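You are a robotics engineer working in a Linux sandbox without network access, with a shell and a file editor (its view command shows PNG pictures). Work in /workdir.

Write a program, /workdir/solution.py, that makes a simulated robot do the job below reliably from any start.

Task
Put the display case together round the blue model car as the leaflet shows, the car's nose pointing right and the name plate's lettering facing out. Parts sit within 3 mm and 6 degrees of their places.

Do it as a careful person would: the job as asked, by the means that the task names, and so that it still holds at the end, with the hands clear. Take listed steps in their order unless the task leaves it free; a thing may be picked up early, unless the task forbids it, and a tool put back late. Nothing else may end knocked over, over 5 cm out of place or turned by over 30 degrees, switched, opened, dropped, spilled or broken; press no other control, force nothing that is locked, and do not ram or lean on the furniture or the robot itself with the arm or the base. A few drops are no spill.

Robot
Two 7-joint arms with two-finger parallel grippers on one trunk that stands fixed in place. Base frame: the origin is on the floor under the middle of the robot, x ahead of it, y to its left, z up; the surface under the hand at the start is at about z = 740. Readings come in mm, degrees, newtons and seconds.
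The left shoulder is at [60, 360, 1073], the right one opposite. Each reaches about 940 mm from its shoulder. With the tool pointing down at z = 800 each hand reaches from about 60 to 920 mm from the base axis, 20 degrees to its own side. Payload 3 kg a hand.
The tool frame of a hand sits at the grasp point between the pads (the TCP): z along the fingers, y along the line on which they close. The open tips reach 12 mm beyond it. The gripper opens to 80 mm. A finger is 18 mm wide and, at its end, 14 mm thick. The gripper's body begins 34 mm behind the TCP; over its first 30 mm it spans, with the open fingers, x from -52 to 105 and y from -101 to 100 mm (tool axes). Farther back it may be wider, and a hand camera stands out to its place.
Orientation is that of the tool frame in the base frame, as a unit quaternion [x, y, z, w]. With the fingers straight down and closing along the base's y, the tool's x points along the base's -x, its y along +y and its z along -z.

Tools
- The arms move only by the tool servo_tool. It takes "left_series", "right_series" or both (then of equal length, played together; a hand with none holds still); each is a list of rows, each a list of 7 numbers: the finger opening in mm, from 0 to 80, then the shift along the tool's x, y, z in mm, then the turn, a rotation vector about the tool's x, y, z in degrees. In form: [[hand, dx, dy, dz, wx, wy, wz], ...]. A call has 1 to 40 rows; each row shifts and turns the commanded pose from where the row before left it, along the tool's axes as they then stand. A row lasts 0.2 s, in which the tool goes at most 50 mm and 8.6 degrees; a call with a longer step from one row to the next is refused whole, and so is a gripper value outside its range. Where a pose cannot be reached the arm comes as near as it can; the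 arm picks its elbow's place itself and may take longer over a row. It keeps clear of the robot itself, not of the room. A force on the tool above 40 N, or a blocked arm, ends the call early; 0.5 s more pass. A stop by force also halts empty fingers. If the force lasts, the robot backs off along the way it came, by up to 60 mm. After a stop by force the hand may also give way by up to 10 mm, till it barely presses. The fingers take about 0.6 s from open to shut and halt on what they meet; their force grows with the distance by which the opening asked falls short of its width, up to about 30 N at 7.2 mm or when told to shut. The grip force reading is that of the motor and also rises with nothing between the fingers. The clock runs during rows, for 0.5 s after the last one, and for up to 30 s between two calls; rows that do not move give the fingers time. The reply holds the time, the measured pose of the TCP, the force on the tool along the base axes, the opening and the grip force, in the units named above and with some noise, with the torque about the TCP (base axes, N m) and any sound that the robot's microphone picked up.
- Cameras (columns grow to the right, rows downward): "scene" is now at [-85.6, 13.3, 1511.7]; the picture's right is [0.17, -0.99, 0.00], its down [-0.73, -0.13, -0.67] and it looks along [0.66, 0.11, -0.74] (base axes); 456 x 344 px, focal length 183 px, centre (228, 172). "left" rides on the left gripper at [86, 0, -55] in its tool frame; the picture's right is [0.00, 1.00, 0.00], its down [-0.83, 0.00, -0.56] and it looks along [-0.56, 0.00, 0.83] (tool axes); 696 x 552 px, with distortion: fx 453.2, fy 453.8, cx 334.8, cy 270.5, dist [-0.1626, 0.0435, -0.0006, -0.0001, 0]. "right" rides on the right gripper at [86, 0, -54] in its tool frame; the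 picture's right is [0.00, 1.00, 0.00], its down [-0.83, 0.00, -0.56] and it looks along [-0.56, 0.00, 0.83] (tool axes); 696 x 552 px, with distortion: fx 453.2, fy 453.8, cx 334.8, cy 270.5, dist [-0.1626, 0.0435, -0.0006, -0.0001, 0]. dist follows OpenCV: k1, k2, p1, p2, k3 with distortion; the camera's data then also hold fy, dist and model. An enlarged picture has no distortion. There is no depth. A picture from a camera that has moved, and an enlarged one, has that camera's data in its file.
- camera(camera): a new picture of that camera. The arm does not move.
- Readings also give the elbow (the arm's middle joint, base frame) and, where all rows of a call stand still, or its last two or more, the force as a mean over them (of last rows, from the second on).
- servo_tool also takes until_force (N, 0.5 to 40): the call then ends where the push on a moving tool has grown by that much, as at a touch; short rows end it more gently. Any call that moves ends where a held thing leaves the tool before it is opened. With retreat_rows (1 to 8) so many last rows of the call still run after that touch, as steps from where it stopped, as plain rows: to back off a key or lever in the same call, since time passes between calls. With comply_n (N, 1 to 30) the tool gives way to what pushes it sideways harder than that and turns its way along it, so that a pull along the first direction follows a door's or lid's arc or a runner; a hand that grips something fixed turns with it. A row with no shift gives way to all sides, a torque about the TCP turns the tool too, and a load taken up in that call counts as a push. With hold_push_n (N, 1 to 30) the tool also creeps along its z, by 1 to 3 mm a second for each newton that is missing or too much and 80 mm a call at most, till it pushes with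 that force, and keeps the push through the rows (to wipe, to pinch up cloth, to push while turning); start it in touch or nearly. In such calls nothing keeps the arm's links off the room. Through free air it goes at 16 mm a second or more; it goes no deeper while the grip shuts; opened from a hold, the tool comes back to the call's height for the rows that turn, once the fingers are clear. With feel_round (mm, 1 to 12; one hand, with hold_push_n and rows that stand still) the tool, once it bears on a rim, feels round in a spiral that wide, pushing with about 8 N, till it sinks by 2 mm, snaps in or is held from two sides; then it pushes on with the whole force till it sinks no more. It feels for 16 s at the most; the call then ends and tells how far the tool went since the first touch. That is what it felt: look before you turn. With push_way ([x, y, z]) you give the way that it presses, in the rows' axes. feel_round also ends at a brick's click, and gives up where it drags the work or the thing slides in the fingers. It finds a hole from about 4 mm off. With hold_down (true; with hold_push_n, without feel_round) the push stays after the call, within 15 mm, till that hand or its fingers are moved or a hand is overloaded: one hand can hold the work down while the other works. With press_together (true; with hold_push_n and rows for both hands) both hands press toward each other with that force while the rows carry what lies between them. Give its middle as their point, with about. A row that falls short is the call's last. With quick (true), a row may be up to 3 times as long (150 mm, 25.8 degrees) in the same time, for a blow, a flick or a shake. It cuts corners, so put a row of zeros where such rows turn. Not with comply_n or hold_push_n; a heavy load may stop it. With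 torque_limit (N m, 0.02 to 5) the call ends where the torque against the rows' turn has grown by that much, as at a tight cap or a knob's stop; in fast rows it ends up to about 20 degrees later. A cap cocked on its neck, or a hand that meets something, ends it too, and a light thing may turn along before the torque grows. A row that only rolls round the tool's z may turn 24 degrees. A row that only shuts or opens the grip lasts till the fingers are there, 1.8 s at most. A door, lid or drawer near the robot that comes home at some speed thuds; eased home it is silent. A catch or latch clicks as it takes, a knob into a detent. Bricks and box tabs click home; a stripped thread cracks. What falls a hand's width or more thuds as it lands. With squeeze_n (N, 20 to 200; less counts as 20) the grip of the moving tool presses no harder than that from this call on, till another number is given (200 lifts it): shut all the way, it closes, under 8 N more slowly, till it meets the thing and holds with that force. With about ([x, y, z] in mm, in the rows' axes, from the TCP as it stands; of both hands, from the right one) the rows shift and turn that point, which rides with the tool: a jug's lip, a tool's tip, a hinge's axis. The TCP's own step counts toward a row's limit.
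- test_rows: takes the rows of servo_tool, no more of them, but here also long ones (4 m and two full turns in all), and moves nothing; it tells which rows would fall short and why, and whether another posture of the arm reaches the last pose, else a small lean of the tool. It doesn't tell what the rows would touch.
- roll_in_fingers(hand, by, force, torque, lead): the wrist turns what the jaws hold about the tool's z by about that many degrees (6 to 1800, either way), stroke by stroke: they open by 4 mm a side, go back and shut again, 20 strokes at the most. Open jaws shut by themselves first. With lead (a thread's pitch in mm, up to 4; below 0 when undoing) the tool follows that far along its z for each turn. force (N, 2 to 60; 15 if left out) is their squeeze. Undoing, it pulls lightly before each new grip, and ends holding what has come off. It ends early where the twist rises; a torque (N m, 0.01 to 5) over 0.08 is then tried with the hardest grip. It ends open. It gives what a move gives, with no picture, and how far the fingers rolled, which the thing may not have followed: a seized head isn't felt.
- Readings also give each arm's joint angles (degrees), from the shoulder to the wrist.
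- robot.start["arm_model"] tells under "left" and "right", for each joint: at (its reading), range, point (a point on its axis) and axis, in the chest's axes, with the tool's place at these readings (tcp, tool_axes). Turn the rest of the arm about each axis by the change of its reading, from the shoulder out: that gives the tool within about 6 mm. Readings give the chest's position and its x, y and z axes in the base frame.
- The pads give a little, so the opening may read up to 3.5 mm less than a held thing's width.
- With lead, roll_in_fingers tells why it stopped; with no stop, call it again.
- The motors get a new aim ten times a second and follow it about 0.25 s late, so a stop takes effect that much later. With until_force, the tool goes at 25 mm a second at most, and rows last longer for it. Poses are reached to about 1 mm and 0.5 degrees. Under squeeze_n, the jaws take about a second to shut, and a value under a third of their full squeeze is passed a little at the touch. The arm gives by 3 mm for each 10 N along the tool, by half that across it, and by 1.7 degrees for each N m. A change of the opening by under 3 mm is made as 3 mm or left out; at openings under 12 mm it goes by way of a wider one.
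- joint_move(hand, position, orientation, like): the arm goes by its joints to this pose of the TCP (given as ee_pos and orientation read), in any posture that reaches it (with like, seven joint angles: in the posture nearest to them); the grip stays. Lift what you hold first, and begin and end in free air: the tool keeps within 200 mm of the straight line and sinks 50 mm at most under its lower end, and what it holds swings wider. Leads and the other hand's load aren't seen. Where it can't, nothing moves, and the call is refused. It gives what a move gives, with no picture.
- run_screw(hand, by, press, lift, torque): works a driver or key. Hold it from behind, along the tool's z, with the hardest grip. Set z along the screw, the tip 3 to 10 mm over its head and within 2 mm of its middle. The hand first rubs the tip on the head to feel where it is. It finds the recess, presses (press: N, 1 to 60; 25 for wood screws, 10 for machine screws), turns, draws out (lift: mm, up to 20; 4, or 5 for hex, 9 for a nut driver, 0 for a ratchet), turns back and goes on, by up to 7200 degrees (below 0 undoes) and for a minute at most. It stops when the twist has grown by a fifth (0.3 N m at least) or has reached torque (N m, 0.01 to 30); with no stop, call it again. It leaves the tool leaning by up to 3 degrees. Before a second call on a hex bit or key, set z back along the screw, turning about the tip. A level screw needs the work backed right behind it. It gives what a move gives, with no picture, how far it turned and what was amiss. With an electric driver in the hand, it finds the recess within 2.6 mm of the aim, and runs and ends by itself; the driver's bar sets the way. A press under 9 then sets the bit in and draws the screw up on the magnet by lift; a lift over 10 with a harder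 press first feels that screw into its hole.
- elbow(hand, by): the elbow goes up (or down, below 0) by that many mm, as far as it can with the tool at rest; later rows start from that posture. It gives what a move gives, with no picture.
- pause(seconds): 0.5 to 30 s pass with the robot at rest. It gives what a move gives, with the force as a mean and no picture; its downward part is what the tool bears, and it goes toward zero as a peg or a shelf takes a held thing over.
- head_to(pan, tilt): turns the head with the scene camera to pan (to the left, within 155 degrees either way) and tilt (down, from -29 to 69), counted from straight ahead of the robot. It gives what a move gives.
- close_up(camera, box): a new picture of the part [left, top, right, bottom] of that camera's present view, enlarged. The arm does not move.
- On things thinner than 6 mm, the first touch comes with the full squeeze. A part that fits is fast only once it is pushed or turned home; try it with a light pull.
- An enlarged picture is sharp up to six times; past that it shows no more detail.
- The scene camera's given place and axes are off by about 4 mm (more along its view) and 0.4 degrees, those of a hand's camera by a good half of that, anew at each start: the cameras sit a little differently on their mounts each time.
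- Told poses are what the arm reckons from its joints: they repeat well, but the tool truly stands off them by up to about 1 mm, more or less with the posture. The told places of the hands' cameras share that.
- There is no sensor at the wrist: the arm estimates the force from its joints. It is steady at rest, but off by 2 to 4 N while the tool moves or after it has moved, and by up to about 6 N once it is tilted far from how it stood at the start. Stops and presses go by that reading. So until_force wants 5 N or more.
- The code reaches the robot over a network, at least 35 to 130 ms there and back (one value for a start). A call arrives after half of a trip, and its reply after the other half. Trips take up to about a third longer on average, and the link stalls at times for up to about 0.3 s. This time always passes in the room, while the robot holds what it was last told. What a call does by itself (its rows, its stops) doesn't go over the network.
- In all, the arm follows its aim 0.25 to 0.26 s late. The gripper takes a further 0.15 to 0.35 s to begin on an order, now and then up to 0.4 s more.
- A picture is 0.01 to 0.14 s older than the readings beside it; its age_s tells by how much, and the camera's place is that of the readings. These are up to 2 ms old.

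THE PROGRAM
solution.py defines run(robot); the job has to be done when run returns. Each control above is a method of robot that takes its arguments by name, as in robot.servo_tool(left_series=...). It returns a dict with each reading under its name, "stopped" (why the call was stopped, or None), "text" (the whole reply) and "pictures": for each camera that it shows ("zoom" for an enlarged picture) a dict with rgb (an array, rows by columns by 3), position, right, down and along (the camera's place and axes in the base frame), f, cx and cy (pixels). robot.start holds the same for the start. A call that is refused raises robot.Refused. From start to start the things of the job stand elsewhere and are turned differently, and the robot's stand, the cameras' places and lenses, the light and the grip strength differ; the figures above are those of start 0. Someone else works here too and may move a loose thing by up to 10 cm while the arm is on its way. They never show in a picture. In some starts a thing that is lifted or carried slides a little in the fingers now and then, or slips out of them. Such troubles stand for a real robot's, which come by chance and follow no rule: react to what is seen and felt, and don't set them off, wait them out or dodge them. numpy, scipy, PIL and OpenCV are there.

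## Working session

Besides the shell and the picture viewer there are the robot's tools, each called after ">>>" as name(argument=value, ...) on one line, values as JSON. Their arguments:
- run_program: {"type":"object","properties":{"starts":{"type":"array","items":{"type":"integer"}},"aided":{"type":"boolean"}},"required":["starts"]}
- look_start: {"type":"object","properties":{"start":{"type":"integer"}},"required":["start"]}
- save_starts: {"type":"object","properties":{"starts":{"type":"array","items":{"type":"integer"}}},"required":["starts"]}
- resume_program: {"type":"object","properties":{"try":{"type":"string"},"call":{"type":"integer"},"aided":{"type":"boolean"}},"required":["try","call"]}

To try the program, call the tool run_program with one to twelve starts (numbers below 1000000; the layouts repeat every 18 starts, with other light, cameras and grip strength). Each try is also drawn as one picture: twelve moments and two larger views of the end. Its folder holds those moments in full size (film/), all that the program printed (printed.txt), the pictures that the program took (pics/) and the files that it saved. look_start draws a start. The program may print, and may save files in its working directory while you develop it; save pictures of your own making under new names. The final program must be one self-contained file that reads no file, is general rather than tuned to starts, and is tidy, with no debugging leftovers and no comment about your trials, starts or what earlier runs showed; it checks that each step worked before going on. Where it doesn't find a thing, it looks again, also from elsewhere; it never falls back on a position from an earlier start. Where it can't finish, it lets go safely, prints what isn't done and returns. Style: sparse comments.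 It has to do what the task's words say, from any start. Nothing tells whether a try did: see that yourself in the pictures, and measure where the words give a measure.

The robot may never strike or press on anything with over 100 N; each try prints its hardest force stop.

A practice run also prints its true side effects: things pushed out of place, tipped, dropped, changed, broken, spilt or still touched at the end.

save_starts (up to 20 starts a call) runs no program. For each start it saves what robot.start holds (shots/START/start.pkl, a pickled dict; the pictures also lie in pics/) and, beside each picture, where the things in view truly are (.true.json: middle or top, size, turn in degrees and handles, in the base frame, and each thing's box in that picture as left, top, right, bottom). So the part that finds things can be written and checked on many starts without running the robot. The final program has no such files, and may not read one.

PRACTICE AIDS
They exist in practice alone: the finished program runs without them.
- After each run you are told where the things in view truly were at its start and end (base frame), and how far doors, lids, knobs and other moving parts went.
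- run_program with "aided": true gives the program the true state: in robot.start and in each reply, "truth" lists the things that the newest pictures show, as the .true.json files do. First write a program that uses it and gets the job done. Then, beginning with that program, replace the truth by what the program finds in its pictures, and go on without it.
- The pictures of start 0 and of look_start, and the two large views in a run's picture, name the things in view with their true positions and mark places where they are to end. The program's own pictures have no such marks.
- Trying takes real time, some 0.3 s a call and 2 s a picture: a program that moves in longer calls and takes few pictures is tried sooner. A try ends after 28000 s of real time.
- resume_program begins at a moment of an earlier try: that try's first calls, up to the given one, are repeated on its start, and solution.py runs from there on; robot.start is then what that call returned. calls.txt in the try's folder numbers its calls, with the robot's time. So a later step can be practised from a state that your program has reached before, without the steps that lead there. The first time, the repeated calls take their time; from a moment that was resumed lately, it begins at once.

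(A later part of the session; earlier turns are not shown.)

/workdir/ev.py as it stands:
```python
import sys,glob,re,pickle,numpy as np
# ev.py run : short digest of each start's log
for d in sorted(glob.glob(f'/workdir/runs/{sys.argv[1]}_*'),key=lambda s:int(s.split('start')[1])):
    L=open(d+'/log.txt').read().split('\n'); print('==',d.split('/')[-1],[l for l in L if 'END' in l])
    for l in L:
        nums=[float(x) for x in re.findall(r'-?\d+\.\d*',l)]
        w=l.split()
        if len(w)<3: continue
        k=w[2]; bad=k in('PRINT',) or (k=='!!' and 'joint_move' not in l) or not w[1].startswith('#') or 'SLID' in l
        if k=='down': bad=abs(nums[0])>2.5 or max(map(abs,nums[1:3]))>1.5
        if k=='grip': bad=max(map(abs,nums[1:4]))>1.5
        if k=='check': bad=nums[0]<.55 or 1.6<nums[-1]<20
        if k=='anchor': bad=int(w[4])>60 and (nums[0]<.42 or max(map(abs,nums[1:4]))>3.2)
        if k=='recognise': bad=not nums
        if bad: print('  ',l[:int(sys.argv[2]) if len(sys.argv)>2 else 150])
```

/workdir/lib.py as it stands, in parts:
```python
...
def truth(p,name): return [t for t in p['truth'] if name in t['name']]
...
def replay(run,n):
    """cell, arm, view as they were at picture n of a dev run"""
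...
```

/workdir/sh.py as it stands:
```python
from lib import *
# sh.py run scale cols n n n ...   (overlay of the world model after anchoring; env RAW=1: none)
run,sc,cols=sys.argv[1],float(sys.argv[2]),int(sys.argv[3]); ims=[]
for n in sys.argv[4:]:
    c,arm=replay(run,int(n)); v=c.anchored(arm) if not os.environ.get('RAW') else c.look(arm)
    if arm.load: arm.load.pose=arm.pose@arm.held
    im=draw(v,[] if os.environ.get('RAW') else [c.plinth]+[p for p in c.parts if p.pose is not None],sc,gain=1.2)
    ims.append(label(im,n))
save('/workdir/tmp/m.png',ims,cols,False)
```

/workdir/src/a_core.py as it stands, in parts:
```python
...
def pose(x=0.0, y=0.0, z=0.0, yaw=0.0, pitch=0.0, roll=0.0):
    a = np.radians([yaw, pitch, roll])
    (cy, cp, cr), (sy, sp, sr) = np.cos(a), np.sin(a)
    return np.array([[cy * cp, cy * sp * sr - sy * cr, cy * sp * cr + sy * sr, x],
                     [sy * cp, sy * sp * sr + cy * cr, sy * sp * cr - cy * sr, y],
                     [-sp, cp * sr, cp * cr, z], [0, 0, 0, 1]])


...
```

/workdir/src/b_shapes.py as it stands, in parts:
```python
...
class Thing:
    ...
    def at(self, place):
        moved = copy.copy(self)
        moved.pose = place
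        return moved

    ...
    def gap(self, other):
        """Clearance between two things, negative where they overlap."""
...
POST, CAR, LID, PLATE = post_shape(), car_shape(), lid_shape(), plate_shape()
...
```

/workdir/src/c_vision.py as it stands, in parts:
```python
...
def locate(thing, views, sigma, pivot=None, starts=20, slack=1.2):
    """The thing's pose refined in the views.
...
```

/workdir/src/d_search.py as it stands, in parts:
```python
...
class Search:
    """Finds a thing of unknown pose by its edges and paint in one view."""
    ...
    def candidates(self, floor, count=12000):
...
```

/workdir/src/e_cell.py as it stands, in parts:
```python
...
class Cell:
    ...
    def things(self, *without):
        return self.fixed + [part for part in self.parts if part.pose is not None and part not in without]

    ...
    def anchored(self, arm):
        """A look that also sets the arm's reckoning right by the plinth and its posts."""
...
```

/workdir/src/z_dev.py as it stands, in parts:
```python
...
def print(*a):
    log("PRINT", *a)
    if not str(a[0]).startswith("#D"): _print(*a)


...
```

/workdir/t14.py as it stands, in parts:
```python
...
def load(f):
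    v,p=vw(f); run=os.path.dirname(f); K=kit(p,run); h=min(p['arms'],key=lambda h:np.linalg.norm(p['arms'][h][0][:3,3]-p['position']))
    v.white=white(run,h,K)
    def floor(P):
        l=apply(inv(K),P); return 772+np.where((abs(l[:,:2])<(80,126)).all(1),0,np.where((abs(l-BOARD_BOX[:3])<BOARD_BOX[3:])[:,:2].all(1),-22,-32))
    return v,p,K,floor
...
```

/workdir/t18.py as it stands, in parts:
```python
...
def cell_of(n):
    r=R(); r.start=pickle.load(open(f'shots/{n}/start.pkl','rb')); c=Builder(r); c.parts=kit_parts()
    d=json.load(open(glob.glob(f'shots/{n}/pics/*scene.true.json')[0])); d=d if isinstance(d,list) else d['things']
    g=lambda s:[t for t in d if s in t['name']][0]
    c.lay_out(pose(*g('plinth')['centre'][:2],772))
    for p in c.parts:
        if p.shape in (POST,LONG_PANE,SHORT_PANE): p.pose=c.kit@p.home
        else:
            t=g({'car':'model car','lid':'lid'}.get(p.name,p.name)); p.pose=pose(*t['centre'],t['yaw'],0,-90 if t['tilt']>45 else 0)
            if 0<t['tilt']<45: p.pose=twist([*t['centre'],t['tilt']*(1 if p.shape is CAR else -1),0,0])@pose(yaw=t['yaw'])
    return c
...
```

```bash
cd /workdir; python3 ev.py 019
```

```text
== 019_start2 [' 379 #58 END elbow -413.00 cpu 32.93']
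     13 #3 recognise car
     26 #5 recognise car
     33 #6 recognise car
     43 #8 recognise car
     46 #9 recognise car
     58 #11 recognise car
     65 #12 recognise car
    200 #37 inspect corner post 125 [0.56] [-0.45 -0.34 0.21 -0.23 -0.01 -0.43] SLID 0.06 [-1.01 0.62 3.9 ]
    204 #38 down True 15.58 [-0.72 -0.04 15.58 0.24 0.26 0.08] [ 0.9 0.7 -0.8]
    206 #38 PRINT the corner post did not go home
    215 #40 inspect corner post 278 [0.6 0.59] [ 0.15 -0.02 -0.35 -0.11 -1.99 -0.5 ] SLID 0.02 [ 0.6 -0.6 -2.42]
    356 #58 PRINT no place to look from
    357 #58 PRINT no place to look from
    358 #58 PRINT no place to look from
    359 #58 PRINT no place to look from
    360 #58 PRINT no place to look from
    361 #58 PRINT no place to look from
    362 #58 PRINT no place to look from
    363 #58 PRINT no place to look from
    364 #58 PRINT no place to look from
    366 #58 PRINT no place to look from
    366 #58 PRINT no place to look from
    367 #58 PRINT no place to look from
    368 #58 PRINT no place to look from
    370 #58 PRINT no place to look from
    371 #58 PRINT no place to look from
    372 #58 PRINT no place to look from
    373 #58 PRINT no place to look from
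    374 #58 PRINT no place to look from
    375 #58 PRINT no place to look from
    376 #58 PRINT no place to look from
    377 #58 PRINT no place to look from
    378 #58 PRINT no place to look from
    379 #58 PRINT no place to look from
    379 #58 PRINT Stopped: the short pane could not be put in its place
    379 #58 PRINT Not done: short pane, short pane, lid, name plate
== 019_start4 [' 153 #34 END elbow -435.00 cpu 38.20']
     14 #3 recognise car
     24 #5 recognise car
     27 #6 recognise car
     34 #8 recognise car
     38 #9 recognise car
     48 #11 recognise car
     52 #12 recognise car
     55 #13 recognise car
     60 #14 recognise car
     62 #15 recognise car
     64 #16 recognise car
     68 #17 recognise car
     75 #18 recognise car
     78 #19 recognise car
     82 #20 recognise car
     87 #21 recognise car
     92 #22 recognise car
    102 #24 recognise car
    112 #26 recognise car
    121 #28 recognise car
    125 #29 recognise car
    130 #30 recognise car
    139 #31 recognise car
    144 #32 recognise car
    148 #33 recognise car
    153 #34 recognise car
    153 #34 PRINT Stopped: the car was not found
    153 #34 PRINT Not done: corner post, corner post, corner post, corner post, car, long pane, long pane, short pane, short pane, lid, name plate
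== 019_start7 [' 189 #32 END elbow -391.00 cpu 33.72']
     17 #3 recognise car
     32 #5 recognise car
     36 #6 recognise car
     46 #7 recognise car
     61 #9 recognise car
     72 #11 recognise car
     76 #12 recognise car
     78 #13 recognise car
     82 #14 recognise car
     85 #15 recognise car
     92 #16 recognise car
     98 #17 recognise car
    100 #18 recognise car
    104 #19 recognise car
    107 #20 recognise car
    114 #21 recognise car
    122 #22 recognise car
    138 #24 recognise car
    142 #25 recognise car
    147 #26 recognise car
    158 #27 recognise car
    165 #28 recognise car
    174 #29 recognise car
    180 #30 recognise car
    184 #31 recognise car
    189 #32 recognise car
    189 #32 PRINT Stopped: the car was not found
    189 #32 PRINT Not done: corner post, corner post, corner post, corner post, car, long pane, long pane, short pane, short pane, lid, name plate
== 019_start9 [' 350 #48 END elbow -460.90 cpu 19.86']
     15 #3 recognise car
     38 #7 recognise lid
    214 #34 check 226 0.72 [-0.7 1.4 -0.47 0.06 -0.03 -0.03] 1.63
    285 #43 inspect long pane 115 [0.61 0.68] [ 1.43 0.75 0.32 0.28 -0.21 0.03] SLID 0.06 [ 3.35 0.72 -0.15]
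    326 #48 PRINT no place to look from
    327 #48 PRINT no place to look from
    328 #48 PRINT no place to look from
    329 #48 PRINT no place to look from
    330 #48 PRINT no place to look from
    331 #48 PRINT no place to look from
    332 #48 PRINT no place to look from
    334 #48 PRINT no place to look from
    335 #48 PRINT no place to look from
    336 #48 PRINT no place to look from
    337 #48 PRINT no place to look from
    338 #48 PRINT no place to look from
    339 #48 PRINT no place to look from
    340 #48 PRINT no place to look from
    341 #48 PRINT no place to look from
    342 #48 PRINT no place to look from
    344 #48 PRINT no place to look from
    344 #48 PRINT no place to look from
    346 #48 PRINT no place to look from
    347 #48 PRINT no place to look from
    348 #48 PRINT no place to look from
    349 #48 PRINT no place to look from
    350 #48 PRINT no place to look from
    350 #48 PRINT Stopped: the short pane could not be put in its place
    350 #48 PRINT Not done: short pane, short pane, lid, name plate
== 019_start14 [' 157 #29 END elbow -427.10 cpu 31.63']
     14 #3 recognise car
     20 #4 recognise car
     25 #5 recognise car
     35 #7 recognise car
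     48 #9 recognise car
     52 #9 !! servo_tool right stopped in row 3 (right hand): the arm was blocked; the commanded pose is now the measured one ['the right forearm leant o
     57 #10 recognise car
     60 #11 recognise car
     64 #12 recognise car
     69 #13 recognise car
     73 #14 recognise car
     76 #15 recognise car
     80 #16 recognise car
     84 #17 recognise car
     88 #18 recognise car
     94 #19 recognise car
    110 #21 recognise car
    112 #21 !! servo_tool right stopped in row 3 (right hand): the arm was blocked; the commanded pose is now the measured one ['the right forearm leant 
    115 #21 !! servo_tool right None ['the right forearm leant on something, up to 12 N'] [ 725.4 -160.2 926.4] [-25.9 43.2 46.8 96.3 -14. 47.6 -70.5]
    115 #22 recognise car
    122 #23 recognise car
    127 #24 recognise car
    134 #25 recognise car
    142 #26 recognise car
    146 #27 recognise car
    152 #28 recognise car
    157 #29 recognise car
    157 #29 PRINT Stopped: the car was not found
    157 #29 PRINT Not done: corner post, corner post, corner post, corner post, car, long pane, long pane, short pane, short pane, lid, name plate
== 019_start16 ['  94 #14 END elbow -421.80 cpu 17.92']
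     34 #6 recognise car
     46 #8 recognise car
     50 #9 recognise car
     67 #11 recognise car
     81 #13 recognise car
     94 #14 !! servo_tool right stopped in row 7 (right hand): the arm was blocked (forearm on something outside); the commanded pose is now the measured
     94 #14 PRINT Stopped: the right arm was stopped: stopped in row 7 (right hand): the arm was blocked (forearm on something outside); the commanded po
     94 #14 PRINT Not done: corner post, corner post, corner post, corner post, car, long pane, long pane, short pane, short pane, lid, name plate
```

```bash
cd /workdir
grep -h '!!' runs/019_start14/log.txt runs/019_start16/log.txt | cut -c1-330 | sed 's/the commanded pose is now the measured one//'; python3 - <<'EOF'
import pickle,numpy as np
s=pickle.load(open('/workdir/shots/0/start.pkl','rb'))
m=s['arm_model']; print(m.keys()); print(m['right'])
EOF
cat > t22.py <<'EOF'
from lib import *
for run,n in (('019_start2',3),('019_start4',3),('019_start7',3),('019_start14',3),('019_start14',4)):
    c,arm=replay(run,n); v=c.anchored(arm); part=c.parts[4]; S=Search(v,CAR); tr=truth(c.d,'model car')
    for g in S.candidates(c.floor)[:2]:
        f=locate(part.at(g),[v],(4,4,4,3,3,3),starts=10); print(run,f.count,round(f.match,2),f.pose[:3,3]-tr[0]['centre'],[round(part.at(f.pose).gap(t),1) for t in c.things(part)][:5])
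EOF
python3 t22.py | grep -v anchor
```

```text
  23 #4 !! joint_move right None [] [ 695.8 -330.1 976.5] [-21.2 22.8 26.6 104.7 -12.3 55.4 -79.3]
  52 #9 !! servo_tool right stopped in row 3 (right hand): the arm was blocked;  ['the right forearm leant on something, up to 98 N'] [ 763.1 -269.6 912.9] [ -24.1 46.3 41.3 85.5 -32.7 60.8 -130.2]
 112 #21 !! servo_tool right stopped in row 3 (right hand): the arm was blocked;  ['the right forearm leant on something, up to 32 N'] [ 764.7 -285.1 909.1] [ -25.2 46.4 41. 85.9 -33.4 60.2 -101.5]
 115 #21 !! servo_tool right None ['the right forearm leant on something, up to 12 N'] [ 725.4 -160.2 926.4] [-25.9 43.2 46.8 96.3 -14. 47.6 -70.5]
  15 #3 !! joint_move right None [] [ 443.1 -224.6 977. ] [ -2.6 -17.7 22.6 151.7 9.4 45.1 12.4]
  94 #14 !! servo_tool right stopped in row 7 (right hand): the arm was blocked (forearm on something outside);  ['the right forearm leant on something, up to 35 N'] [ 608.7 -196.4 918. ] [ -37.8 28.2 56.6 120.4 -32. 48. -116.3]
dict_keys(['left', 'right'])
{'at': [24.67, -5.31, 5.12, 126.0, 0.52, 59.29, 29.45], 'range': [[-164.0, 164.0], [-99.0, 99.0], [-164.0, 164.0], [6.0, 174.0], [-164.0, 164.0], [-33.0, 179.0], [-209.0, 119.0]], 'point': [[60.0, -360.0, 0.0], [60.0, -360.0, 0.0], [33.4, -372.2, 314.6], [104.7, -331.4, 322.3], [428.4, -147.4, 197.1], [428.4, -147.4, 197.1], [505.0, -104.1, 90.1]], 'axis': [[0.0, 0.0, 1.0], [-0.4174, 0.9087, 0.0], [-0.0841, -0.0386, 0.9957], [-0.4965, 0.868, -0.0083], [0.7484, 0.4232, -0.5107], [-0.4924, 0.8704, -0.0004], [0.0003, -0.0003, -1.0]], 'slides': [False, False, False, False, False, False, False], 'tcp': [505.0, -104.2, -9.9], 'tool_axes': [[-1.0, -0.0009, -0.0003], [-0.0009, 1.0, -0.0003], [0.0003, -0.0003, -1.0]]}
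019_start2 248 0.87 [0.78 0.84 0.41] [np.float64(-6.5), np.float64(43.6), np.float64(179.5), np.float64(175.0), np.float64(150.7)]
019_start2 248 0.87 [0.95 0.79 0.16] [np.float64(-6.8), np.float64(43.7), np.float64(179.5), np.float64(174.9), np.float64(150.4)]
019_start4 248 0.85 [ 0.65  1.03 -0.36] [np.float64(-7.8), np.float64(27.1), np.float64(159.5), np.float64(203.5), np.float64(141.6)]
019_start4 100 0.44 [-5.07  3.69  6.68] [np.float64(-40.0), np.float64(37.1), np.float64(156.2), np.float64(202.6), np.float64(150.4)]
019_start7 248 0.71 [0.88 1.39 0.85] [np.float64(-7.6), np.float64(66.3), np.float64(178.7), np.float64(181.7), np.float64(113.3)]
019_start7 108 0.26 [-20.21  19.4   14.57] [np.float64(-11.3), np.float64(61.3), np.float64(160.6), np.float64(209.4), np.float64(164.8)]
019_start14 248 0.78 [-1.6  -0.39 -0.47] [np.float64(-7.0), np.float64(35.8), np.float64(186.2), np.float64(182.6), np.float64(46.0)]
019_start14 248 0.78 [-1.09 -0.47 -0.93] [np.float64(-7.6), np.float64(35.9), np.float64(186.4), np.float64(182.6), np.float64(45.4)]
019_start14 248 0.79 [-1.84  0.37 -0.27] [np.float64(-6.8), np.float64(35.1), np.float64(185.4), np.float64(183.4), np.float64(46.3)]
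019_start14 248 0.78 [-1.96  0.1   0.16] [np.float64(-6.3), np.float64(35.4), np.float64(185.7), np.float64(183.1), np.float64(46.5)]
```

```bash
cd /workdir; head -c 900 runs/019_start14/calls.txt; echo; ls runs/019_start14 | head; ls runs/019_start14/pics | head -5; cat runs/019_start14/pics/$(ls runs/019_start14/pics | grep json | sed -n 3p) | head -c 600; du -sh runs; df -h /workdir | tail -1
```

```text
1 2.6 s servo_tool
2 2.7 s camera
3 6.3 s servo_tool
4 8.2 s servo_tool
5 10.2 s servo_tool
6 10.3 s camera
7 12.5 s servo_tool
8 14.3 s servo_tool
9 14.4 s camera
10 18.1 s servo_tool
11 20.5 s servo_tool
12 20.6 s camera
13 23.3 s joint_move
14 25.1 s servo_tool
15 25.2 s camera
16 28.5 s servo_tool
17 28.6 s camera
18 32.3 s servo_tool
19 34.9 s servo_tool
20 35.0 s camera
21 38.5 s servo_tool
22 38.6 s camera
23 42.5 s servo_tool
24 45.3 s servo_tool
25 48.1 s servo_tool
26 48.2 s camera
27 51.8 s servo_tool
28 54.4 s servo_tool
29 57.0 s servo_tool
30 57.1 s camera
31 60.4 s servo_tool
32 60.5 s camera
33 63.8 s servo_tool
34 63.9 s camera
35 67.0 s servo_tool
36 69.0 s servo_tool
37 69.1 s camera
38 72.7 s servo_tool
39 72.8 s camera
40 76.1 s servo_tool
41 76.2 s camera
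42 80.1 s servo_tool
43 80.2 s camera
44 83.6 s servo_tool
45 83.7 s camera
46 87.7 s servo_tool
47 87.8 s camer
calls.txt
end.pkl
film
film.png
log.txt
pics
printed.txt
solution.py
v001.pkl
v002.pkl
000_left.json
000_left.png
000_right.json
000_right.png
000_scene.json
{"position": [-81.9, 11.6, 1517.5], "right": [0.1415, -0.9899, 0.0], "down": [-0.6879, -0.0983, -0.7192], "along": [0.7119, 0.1017, -0.6948], "f": 170.1, "cx": 228.0, "cy": 172.0, "age_s": 0.104}987M	runs
/dev/vda        252G  2.5G   79G   4% /
```

```bash
cd /workdir && wc -l src/*.py && cat src/a_core.py src/b_shapes.py
```

```text
  211 src/a_core.py
  206 src/b_shapes.py
  150 src/c_vision.py
  166 src/d_search.py
  158 src/e_cell.py
  122 src/f_find.py
  260 src/g_build.py
   61 src/z_dev.py
 1334 total
"""Assembles the display case: posts, car, long panes, short panes, lid, name plate."""
import collections
import copy
import functools
import itertools

import cv2
import numpy as np
from scipy.spatial.transform import Rotation

# Poses are 4 x 4 matrices in mm. The kit frame lies in the middle of the plinth's top face,
# x away from the name plate's side and z up.


def pose(x=0.0, y=0.0, z=0.0, yaw=0.0, pitch=0.0, roll=0.0):
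    a = np.radians([yaw, pitch, roll])
    (cy, cp, cr), (sy, sp, sr) = np.cos(a), np.sin(a)
    return np.array([[cy * cp, cy * sp * sr - sy * cr, cy * sp * cr + sy * sr, x],
                     [sy * cp, sy * sp * sr + cy * cr, sy * sp * cr - cy * sr, y],
                     [-sp, cp * sr, cp * cr, z], [0, 0, 0, 1]])


def twist(v):
    """Pose from a shift and a rotation vector in degrees."""
    m = np.eye(4)
    m[:3, :3] = cv2.Rodrigues(np.radians(np.asarray(v[3:6], float)))[0]
    m[:3, 3] = v[:3]
    return m


def untwist(m):
    return np.r_[m[:3, 3], Rotation.from_matrix(m[:3, :3]).as_rotvec(degrees=True)]


def inv(m):
    out = np.eye(4)
    out[:3, :3] = m[:3, :3].T
    out[:3, 3] = -m[:3, :3].T @ m[:3, 3]
    return out


def apply(m, points):
    return np.asarray(points, float) @ m[:3, :3].T + m[:3, 3]


def shifted(m, v):
    out = m.copy()
    out[:3, 3] += v
    return out


def raised(m, dz):
    return shifted(m, (0, 0, dz))


def at_height(m, z):
    return raised(m, z - m[2, 3])


def apart(a, b):
    """Distance and angle between two poses."""
    d = untwist(inv(a) @ b)
    return np.linalg.norm(d[:3]), np.linalg.norm(d[3:])


def heading(m):
    return np.degrees(np.arctan2(m[1, 0], m[0, 0]))


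def unit(v):
    v = np.asarray(v, float)
    return v / np.maximum(np.linalg.norm(v, axis=-1, keepdims=True), 1e-9)


DOWN = pose(pitch=180)


def tool(x=0.0, y=0.0, z=0.0, yaw=0.0, lean=0.0):
    """Fingers down, camera behind them; a lean points the fingers away from the camera's side."""
    return pose(x, y, z, yaw, -lean) @ DOWN


class Trouble(Exception):
    """A step did not go as planned and has to be looked at again."""


class Failure(Exception):
    """The job cannot go on."""


# ---------------------------------------------------------------- arms


class Arm:
    def __init__(self, robot, name):
        self.robot, self.name = robot, name
        self.side = 1 if name == "left" else -1
        self.shoulder = np.array(robot.start["chest position"]) + (60, 360 * self.side, 0)
        self.other = self.load = self.held = None
        self.offset = np.eye(4)
        self.read(robot.start)
        self.aim = self.pose
        self.grip = min(self.width, 80.0)

    def read(self, reply):
        told = pose(*reply[self.name + "_ee_pos"])
        told[:3, :3] = Rotation.from_quat(reply[self.name + "_orientation"]).as_matrix()
        self.pose = self.offset @ told
        self.width, self.elbow = reply[self.name + "_width"], reply[self.name + "_elbow"]
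        self.joints = np.array(reply[self.name + "_joint angles"])
        self.force = np.array(reply[self.name + "_ft_force"])
        if self.load:
            self.load.pose = self.pose @ self.held

    def call(self, control, **arguments):
        reply = getattr(self.robot, control)(**arguments)
        for arm in (self, self.other):
            if arm.name + "_ee_pos" in reply:
                arm.read(reply)
        return reply

    def correct(self, shift):
        """Takes in that the tool is really moved by shift from where it was thought to be."""
        self.offset, self.pose, self.aim = shift @ self.offset, shift @ self.pose, shift @ self.aim

    def body(self, place=None, width=None):
        return Thing(hand_shape(round(self.width if width is None else width)), self.pose if place is None else place)

    def wrist(self, m):
        return m[:3, 3] - 207 * m[:3, 2]

    def split(self, m):
        """A tool pose as position, tilt vector and the yaw that the last joint can reach."""
        axis = np.cross((0, 0, -1), m[:3, 2])
        tilt = unit(axis) * np.degrees(np.arccos(np.clip(-m[2, 2], -1, 1)))
        yaw = heading(twist(np.r_[0, 0, 0, -tilt]) @ m @ DOWN)
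        middle = self.azimuth(m) - 45 * self.side
        return np.r_[m[:3, 3], tilt, middle + (yaw - middle + 180) % 360 - 180]

    @staticmethod
    def join(v):
        return twist(v[:6]) @ tool(yaw=v[6])

    def azimuth(self, m):
        d = self.wrist(m) - self.shoulder
        return np.degrees(np.arctan2(d[1], d[0]))

    def strain(self, m):
        """Above 1 the arm is too stretched, too folded or too wound up to work well."""
        d = self.wrist(m) - self.shoulder
        along = d @ m[:3, 2]
        reach = np.hypot(np.linalg.norm(d - along * m[:3, 2]) - 88, along)
        wind = abs(self.side * (self.split(m)[6] - self.azimuth(m)) + 45)
        return max(reach / 700, 230 / max(reach, 1), wind / 160)

    def line(self, start, end, step, turn, eased=False):
        """Poses on the way from start to end, at most step and turn apart."""
        a, b = self.split(start), self.split(end)
        if apart(start, end)[1] < 20:
            b[6] = a[6] + (b[6] - a[6] + 180) % 360 - 180
        angle = np.linalg.norm(b[3:6] - a[3:6]) + abs(b[6] - a[6])
        n = int(max(1, np.ceil(np.linalg.norm(b[:3] - a[:3]) / step), np.ceil(angle / turn)))
        pace = np.r_[0.25, 0.75, np.ones(n - 2), 0.75, 0.25] if eased and n > 1 else np.ones(n)
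        return [self.join(a + (b - a) * s) for s in np.cumsum(pace) / pace.sum()]

    def rows(self, targets, step, turn, eased=False):
        way = [self.aim]
        for target in targets:
            way += self.line(way[-1], target, step, turn, eased)
        return [[float(self.grip)] + untwist(inv(a) @ b).tolist() for a, b in chain(way)]

    def reaches(self, targets):
        try:
            reply = self.robot.test_rows(**{self.name + "_series": self.rows(targets, 400, 60)})
        except self.robot.Refused:
            return False
        return "short" not in reply["text"]

    def play(self, rows, **options):
        """Runs rows and keeps track of the commanded pose; returns why they were stopped."""
        for first in range(0, len(rows), 40):
            part = rows[first:first + 40]
            reply = self.call("servo_tool", **{self.name + "_series": part}, **options)
            if reply["stopped"]:
                self.aim = self.pose
                return reply["stopped"]
            for row in part:
                self.aim = self.aim @ twist(row[1:])
        return None

    def move(self, *targets, step=40, turn=7.5, **options):
        stopped = self.play(self.rows(targets, step, turn, step > 8), **options)
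        if not stopped:
            off = untwist(inv(self.aim) @ self.pose)
            self.aim = self.aim @ twist(off * (0.35 if np.linalg.norm(off[:3]) < 3 else 1))
        return stopped

    def jaws(self, width):
        self.grip = float(np.clip(width, 0, 80))
        return self.play([[self.grip, 0, 0, 0, 0, 0, 0]] * 2)

    def swing_elbow(self, by):
        """Turns the elbow about the line from shoulder to wrist while the tool stays."""
        told = inv(self.offset) @ self.aim
        try:
            self.call("joint_move", hand=self.name, position=told[:3, 3].tolist(),
                      orientation=Rotation.from_matrix(told[:3, :3]).as_quat().tolist(),
                      like=(self.joints + (-by, 0, by, 0, 0, 0, 0)).tolist())
        except self.robot.Refused:
            return
        self.aim = self.pose


# ---------------------------------------------------------------- shapes

SIGNS = list(itertools.product((-1, 1), repeat=2))
CORNERS = np.array(list(itertools.product((-1, 1), repeat=3)))


def box(x, y, z):
    """Middle and half sizes of a box; each side is a range or a half size about zero."""
    ends = np.array([(-v, v) if np.isscalar(v) else sorted(v) for v in (x, y, z)], float)
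    return np.r_[ends.mean(1), (ends[:, 1] - ends[:, 0]) / 2]


def outline(b, inset=0.0):
    """The edges of a box or a flat rectangle, left short of the corners."""
    lines = set()
    for axis, signs in itertools.product(range(3), SIGNS):
        if b[3 + axis] > inset:
            start = np.insert(np.delete(b[3:], axis) * signs, axis, 0) + b[:3]
            run = np.eye(3)[axis] * (b[3 + axis] - inset)
            lines.add((tuple(start - run), tuple(start + run)))
    return sorted(lines)


def chain(points):
    return list(zip(points[:-1], points[1:]))


def mirrored(points):
    return chain(np.array(points)) + chain(np.array(points) * (1, -1, 1))


def arc(radius, place, span=180):
    a = np.radians(np.linspace(-span, span, 21))
    return chain(apply(place, radius * np.c_[np.cos(a), np.sin(a), 0 * a]))


def dots(lines, step):
    """Points on the lines, each with its line's direction."""
    out = []
    for a, b in np.array(lines, float):
        n = max(1, round(np.linalg.norm(b - a) / step))
        out += [np.r_[a + (b - a) * (i + 0.5) / n, unit(b - a)] for i in range(n)]
    return np.array(out)


def grid(x, y, z):
    return np.array(list(itertools.product(x, y, z)), float)


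class Shape:
    """boxes bound the shape and core hides its own edges; an opaque one hides all behind its boxes."""

    def __init__(self, boxes, edges=(), core=None, paint=None, rests=(), turns=(np.eye(4),), grips=(), opaque=False):
        self.boxes = np.array(boxes)
        self.core = self.boxes if core is None else np.array(core).reshape(-1, 6)
        self.cover = self.boxes if opaque else self.core
        self.edges = np.vstack(edges) if len(edges) else None
        self.paint, self.rests, self.turns = paint, rests, turns
        self.grips = sorted(grips, key=lambda grip: grip.cost)
        self.corners = (self.boxes[:, None, :3] + self.boxes[:, None, 3:] * CORNERS).reshape(-1, 3)
        self.radius = np.linalg.norm(self.corners, axis=1).max()


class Thing:
    def __init__(self, shape, place):
        self.shape, self.pose, self.original = shape, place, self

    def at(self, place):
        moved = copy.copy(self)
        moved.pose = place
        return moved

    def points(self, most=60):
        return apply(self.pose, self.shape.edges[::1 + len(self.shape.edges) // most, :3])

    def heights(self):
        z = apply(self.pose, self.shape.corners)[:, 2]
        return z.min(), z.max()

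    def gap(self, other):
        """Clearance between two things, negative where they overlap."""
        m = inv(other.pose) @ self.pose
        far = np.linalg.norm(m[:3, 3]) - self.shape.radius - other.shape.radius
        if far > 30:
            return far
        turned = m[:3, :3].T
        axes = np.vstack([np.eye(3), turned, (turned @ SKEW).reshape(9, 3)])
        axes = unit(axes[np.linalg.norm(axes, axis=1) > 1e-3]).T
        a, b = self.shape.boxes, other.shape.boxes
        between = (apply(m, a[:, :3]) @ axes)[:, None] - b[:, :3] @ axes
        return (abs(between) - (a[:, 3:] @ abs(turned @ axes))[:, None] - b[:, 3:] @ abs(axes)).max(2).min()

    def pierced(self, starts, rays, boxes):
        """Where along each ray it first meets one of the boxes."""
        m = inv(self.pose)
        rays = (rays @ m[:3, :3].T)[..., None, :] + 1e-9
        middle = (boxes[:, :3] - apply(m, starts)[..., None, :]) / rays
        half = np.maximum(boxes[:, 3:] - 0.25, 0.01) / abs(rays)
        enter, leave = (middle - half).max(-1), (middle + half).min(-1)
        return np.where((enter < leave) & (enter > 0), enter, np.inf).min(-1, initial=np.inf)


SKEW = np.cross(np.eye(3)[:, None], np.eye(3))
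Grip = collections.namedtuple("Grip", "pose width opening cost")


@functools.lru_cache(None)
def hand_shape(width):
    w = width / 2
    boxes = [box(20, 101, (-110, -34)), box((-52, -20), 16, (-84, -44)), box((75, 110), 14, (-81, -46)),
             box((20, 80), 14, (-98, -62)), box(46, 46, (-270, -110))]
    for s in (-1, 1):
        boxes += [box(9, (s * w, s * (w + 14)), (-5, 12)), box(10, (s * (w + 2), s * (w + 20)), (-14, -5)),
                  box(11, (s * (w + 4), s * (w + 27)), (-34, -14))]
    return Shape(boxes)


def post_shape():
    long_edges = [((i * x, j * y, -41), (i * x, j * y, 41)) for i, j in SIGNS for x, y in ((7, 7), (7, 2), (2, 7))]
    ends = [line for z in (-43.3, 43.3) for line in outline(box(3, 3, (z, z)), 0.6)]
    tips = [line for z in (-43.3, 43.3) for i, j in SIGNS
            for line in outline(box((3.2 * i, 5.9 * i), (3.2 * j, 5.9 * j), (z, z)), 0.6)]
    grips = [Grip(tool(-back * np.sign(lean), 0, 30.5, 0, lean), 14, 28, abs(lean) / 30 + back / 10)
             for lean in (0, 8, -8, 15, -15, 22, -22, 30, -30, 45, -45, 60, -60, 75, -75, 90, -90)
             for back in ((0,) if abs(lean) < 40 else (0, 6.5, 9.5))]
    return Shape([box(7, 7, 43.5)], [dots(long_edges, 6), dots(ends, 1.2), dots(tips, 0.8)],
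                 [box((2 * i, 7 * i), (2 * j, 7 * j), 41.5) for i, j in SIGNS] + [box(3, 3, 43.3)],
                 {"grey": grid((-4, 4), (-4, 4), (-36, -18, 0, 18, 36))}, [pose(pitch=90), pose()],
                 [pose(yaw=yaw, roll=roll) for roll in (0, 180) for yaw in (0, 90, 180, 270)], grips, True)


def pane_shape(half):
    strips = [box(half - 1.8, 1.7, (z, z)) for z in (-33.6, 33.8)]
    long_edges = [((-b[3], y, b[2]), (b[3], y, b[2])) for b in strips for y in (-1.7, 1.7)]
    tips = [((i * b[3], -0.9, b[2]), (i * b[3], 0.9, b[2])) for b in strips for i in (-1, 1)]
    ends = [((i * half, j * 1.5, -29), (i * half, j * 1.5, 29)) for i, j in SIGNS]
    places = (0, -24, 24) if half < 60 else (0, -30, 30, -65, 65)
    grips = [Grip(tool(x, 0, 26, 0, lean), 3, 16, abs(lean) / 30 + abs(x) / 25)
             for x in places for lean in (0, 8, -8, 15, -15, 22, -22, 35, -35)]
    grips += [Grip(pose(pitch=90) @ tool(0, 0, half - 8, 0, lean), 3, 16, 4) for lean in (0, 30, -30)]
    grips += [Grip(pose(roll=90) @ tool(x, 0, 11.5), 68, 80, 4 + abs(x) / 25) for x in (0, -32, 32)]
    return Shape([box(half, 1.5, 34)], [dots(long_edges, half / 14), dots(tips, 0.4), dots(ends, 7)],
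                 [box(half - 1.8, 1.9, (32.4 * s, 33.4 * s)) for s in (-1, 1)],
                 {"cyan": grid(np.linspace(6 - half, half - 6, 10), (0,), (-33.7, 33.7))}, [pose(roll=90), pose()],
                 [pose(), pose(yaw=180), pose(roll=180), pose(pitch=180)], grips)


def car_shape():
    lines = (mirrored([(13.5, 0, 22.8), (13.4, 23, 21.8), (33.3, 28.1, 10.9), (33.3, 0, 11.7)])
             + mirrored([(-21, 0, 24), (-21, 22.6, 23), (-34.8, 23.1, 19.2), (-34.7, 0, 20.3)])
             + mirrored([(13.1, 35.1, 9), (-20.6, 36.6, 11.8), (-20.8, 26.5, 22.5), (13.1, 25.8, 21.8)])
             + mirrored([(93.8, 0, -5.5), (93.6, 22.1, -6.7), (81.5, 32.2, 0.5), (54, 36.1, 9.1), (33.6, 36.2, 9.2)])
             + mirrored([(-94.1, 0, 11.6), (-94.1, 32.3, 9.4), (-80.7, 37.4, 12.5), (-35.6, 38.5, 13.5)]))
    grips = [Grip(tool(2, 0, 12, yaw, lean), 77, 80, abs(lean) / 15 + (yaw == 0))
             for yaw in (180, 0) for lean in (0, 8, -8, 15, -15)]
    grips += [Grip(pose(-4, 0, 2, roll=roll) @ tool(0, 0, 14, yaw), 44, 70, 5) for roll in (90, -90) for yaw in (0, 180)]
    return Shape([box(94, 41, (-24, 13)), box((-75, 33), 35, (13, 17)), box((-40, 25), 28, (17, 24))],
                 [dots(lines, 3.5), dots(arc(11, pose(49.2, 0, 9, pitch=9), 140), 2)],
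                 [box((-85, 30), 32, (-18, 7)), box((30, 80), 28, (-18, -2)), box((-20, 12), 22, (7, 20))],
                 {"blue": np.vstack([grid((-85, -60, 60, 75), (-24, 24), (3,)), grid((-10, 5), (-14, 14), (23,))])},
                 [pose(), pose(roll=90), pose(roll=-90)], grips=grips, opaque=True)


def lid_shape():
    rim = [box(121.3, (61.5 * s, 65.3 * s), (-16.5, -5.5)) for s in (-1, 1)]
    rim += [box((117.5 * s, 121.3 * s), 65.3, (-16.5, -5.5)) for s in (-1, 1)]
    lines = [line for a, b, z in ((121.3, 65.3, -5.5), (117.5, 61.5, -5.5), (121.3, 65.3, -16.5), (117.5, 61.5, -14))
             for line in outline(box(a, b, (z, z)), 3)]
    grips = [Grip(tool(0, 0, 9.5, yaw, lean), 23.5, 46, abs(lean) / 15 + abs(yaw - 90) / 60)
             for yaw in range(0, 180, 30) for lean in (0, 8, -8, 15, -15)]
    return Shape([box(121.5, 65.5, (-16.5, -5.5)), box(12, 12, (-5.5, 16.5))],
                 [dots(lines, 9), dots(arc(10, pose(z=16.5)) + arc(12, pose(z=14.4)), 3)], rim + [box(8, 8, (2, 14))],
                 {"gold": grid((-6, 6), (-6, 6), (12,)), "grey": dots(outline(box(119.4, 63.4, (-7, -7))), 40)[:, :3]},
                 [pose()], [pose(), pose(yaw=180)], grips)


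def plate_shape():
    grips = [Grip(pose(roll=roll) @ tool(x, 0, back, yaw), 18 if roll % 180 else 12, 32, 1 + abs(x) / 20)
             for roll, back in ((0, 5), (180, 5), (90, 7.5), (-90, 7.5)) for x in (0, -22, 22) for yaw in (0, 180)]
    grips += [Grip(pose(z=up, roll=roll) @ tool(0, 0, back, yaw), 76, 80, 1.5 + (back + up) / 5)
              for roll in np.arange(0, 360, 7.5) for back, up in ((5, 0), (10.5, 0), (7.5, 3), (10, 3)) for yaw in (90, -90)]
    return Shape([box(38, 6, 9)], [dots(outline(box(37.9, 6, 9), 1.2), 2.5)],
                 paint={"gold": grid((-32, -16, 0, 16, 32), (-3, 3), (-5, 5))},
                 rests=[pose(roll=roll) for roll in (0, 90, 180, 270)], grips=grips)


POST, CAR, LID, PLATE = post_shape(), car_shape(), lid_shape(), plate_shape()
LONG_PANE, SHORT_PANE = pane_shape(106.6), pane_shape(50.6)
PLINTH = Shape([box(80, 126, (-22, 0))], [dots(outline(box(80, 126, 0), 3) + outline(box((-35, 55), 100, 0), 3), 4)])

TABLE, BOARD, WALL = -32.0, -22.0, -650.0
BOARD_BOX = box((-107, 195), (-370, 350), (TABLE, BOARD))
BENCH = Shape([box((-215, 600), (WALL, 1400), (-72, TABLE)), BOARD_BOX, box(80, 126, (BOARD, 0))], core=())
HOLDERS = Shape([box((143, 173), (-80, 110), (BOARD, -4))]
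                + [box((x - 11, x + 11), (y - 9, y + 9), (BOARD, -4))
                   for xs, ys in (((-37, 105), (-175, -215)), ((112, 180), (145, 185))) for x in xs for y in ys])
STUDS = Shape([box((-70, -66), (24 * s, 28 * s), (0, 8)) for s in (-1, 1)]
              + [box((10 + 26 * i, 10 + 44 * i), (40 * j, 68 * j), (0, 5)) for i, j in SIGNS], core=())
ROOM = Shape([box(1500, (WALL - 100, WALL), 1500), box((-100, 500), (560, 1200), (TABLE, 25))], core=())
LEAFLET = Shape([box((0, 80), 330, (0, 300))], core=())
PADS = Shape([box(54, 54, 10)], [dots([line for points in (
    [(9.3, 48.9, -3.6), (9.3, 48.9, 8.3)], [(9.3, 41.5, 9.3), (9.3, 52, 9.3)], [(8, 49, -4.6), (-9, 48.9, -4.6)],
    [(-10, 41.5, -4.6), (-10, 48, -4.6)], [(9.3, 53.75, -3.6), (9.3, 53.75, 7.8)], [(-10, 40.4, -4), (-10, 40.4, 0.4)])
    for line in mirrored(points)], 0.7)], ())
```

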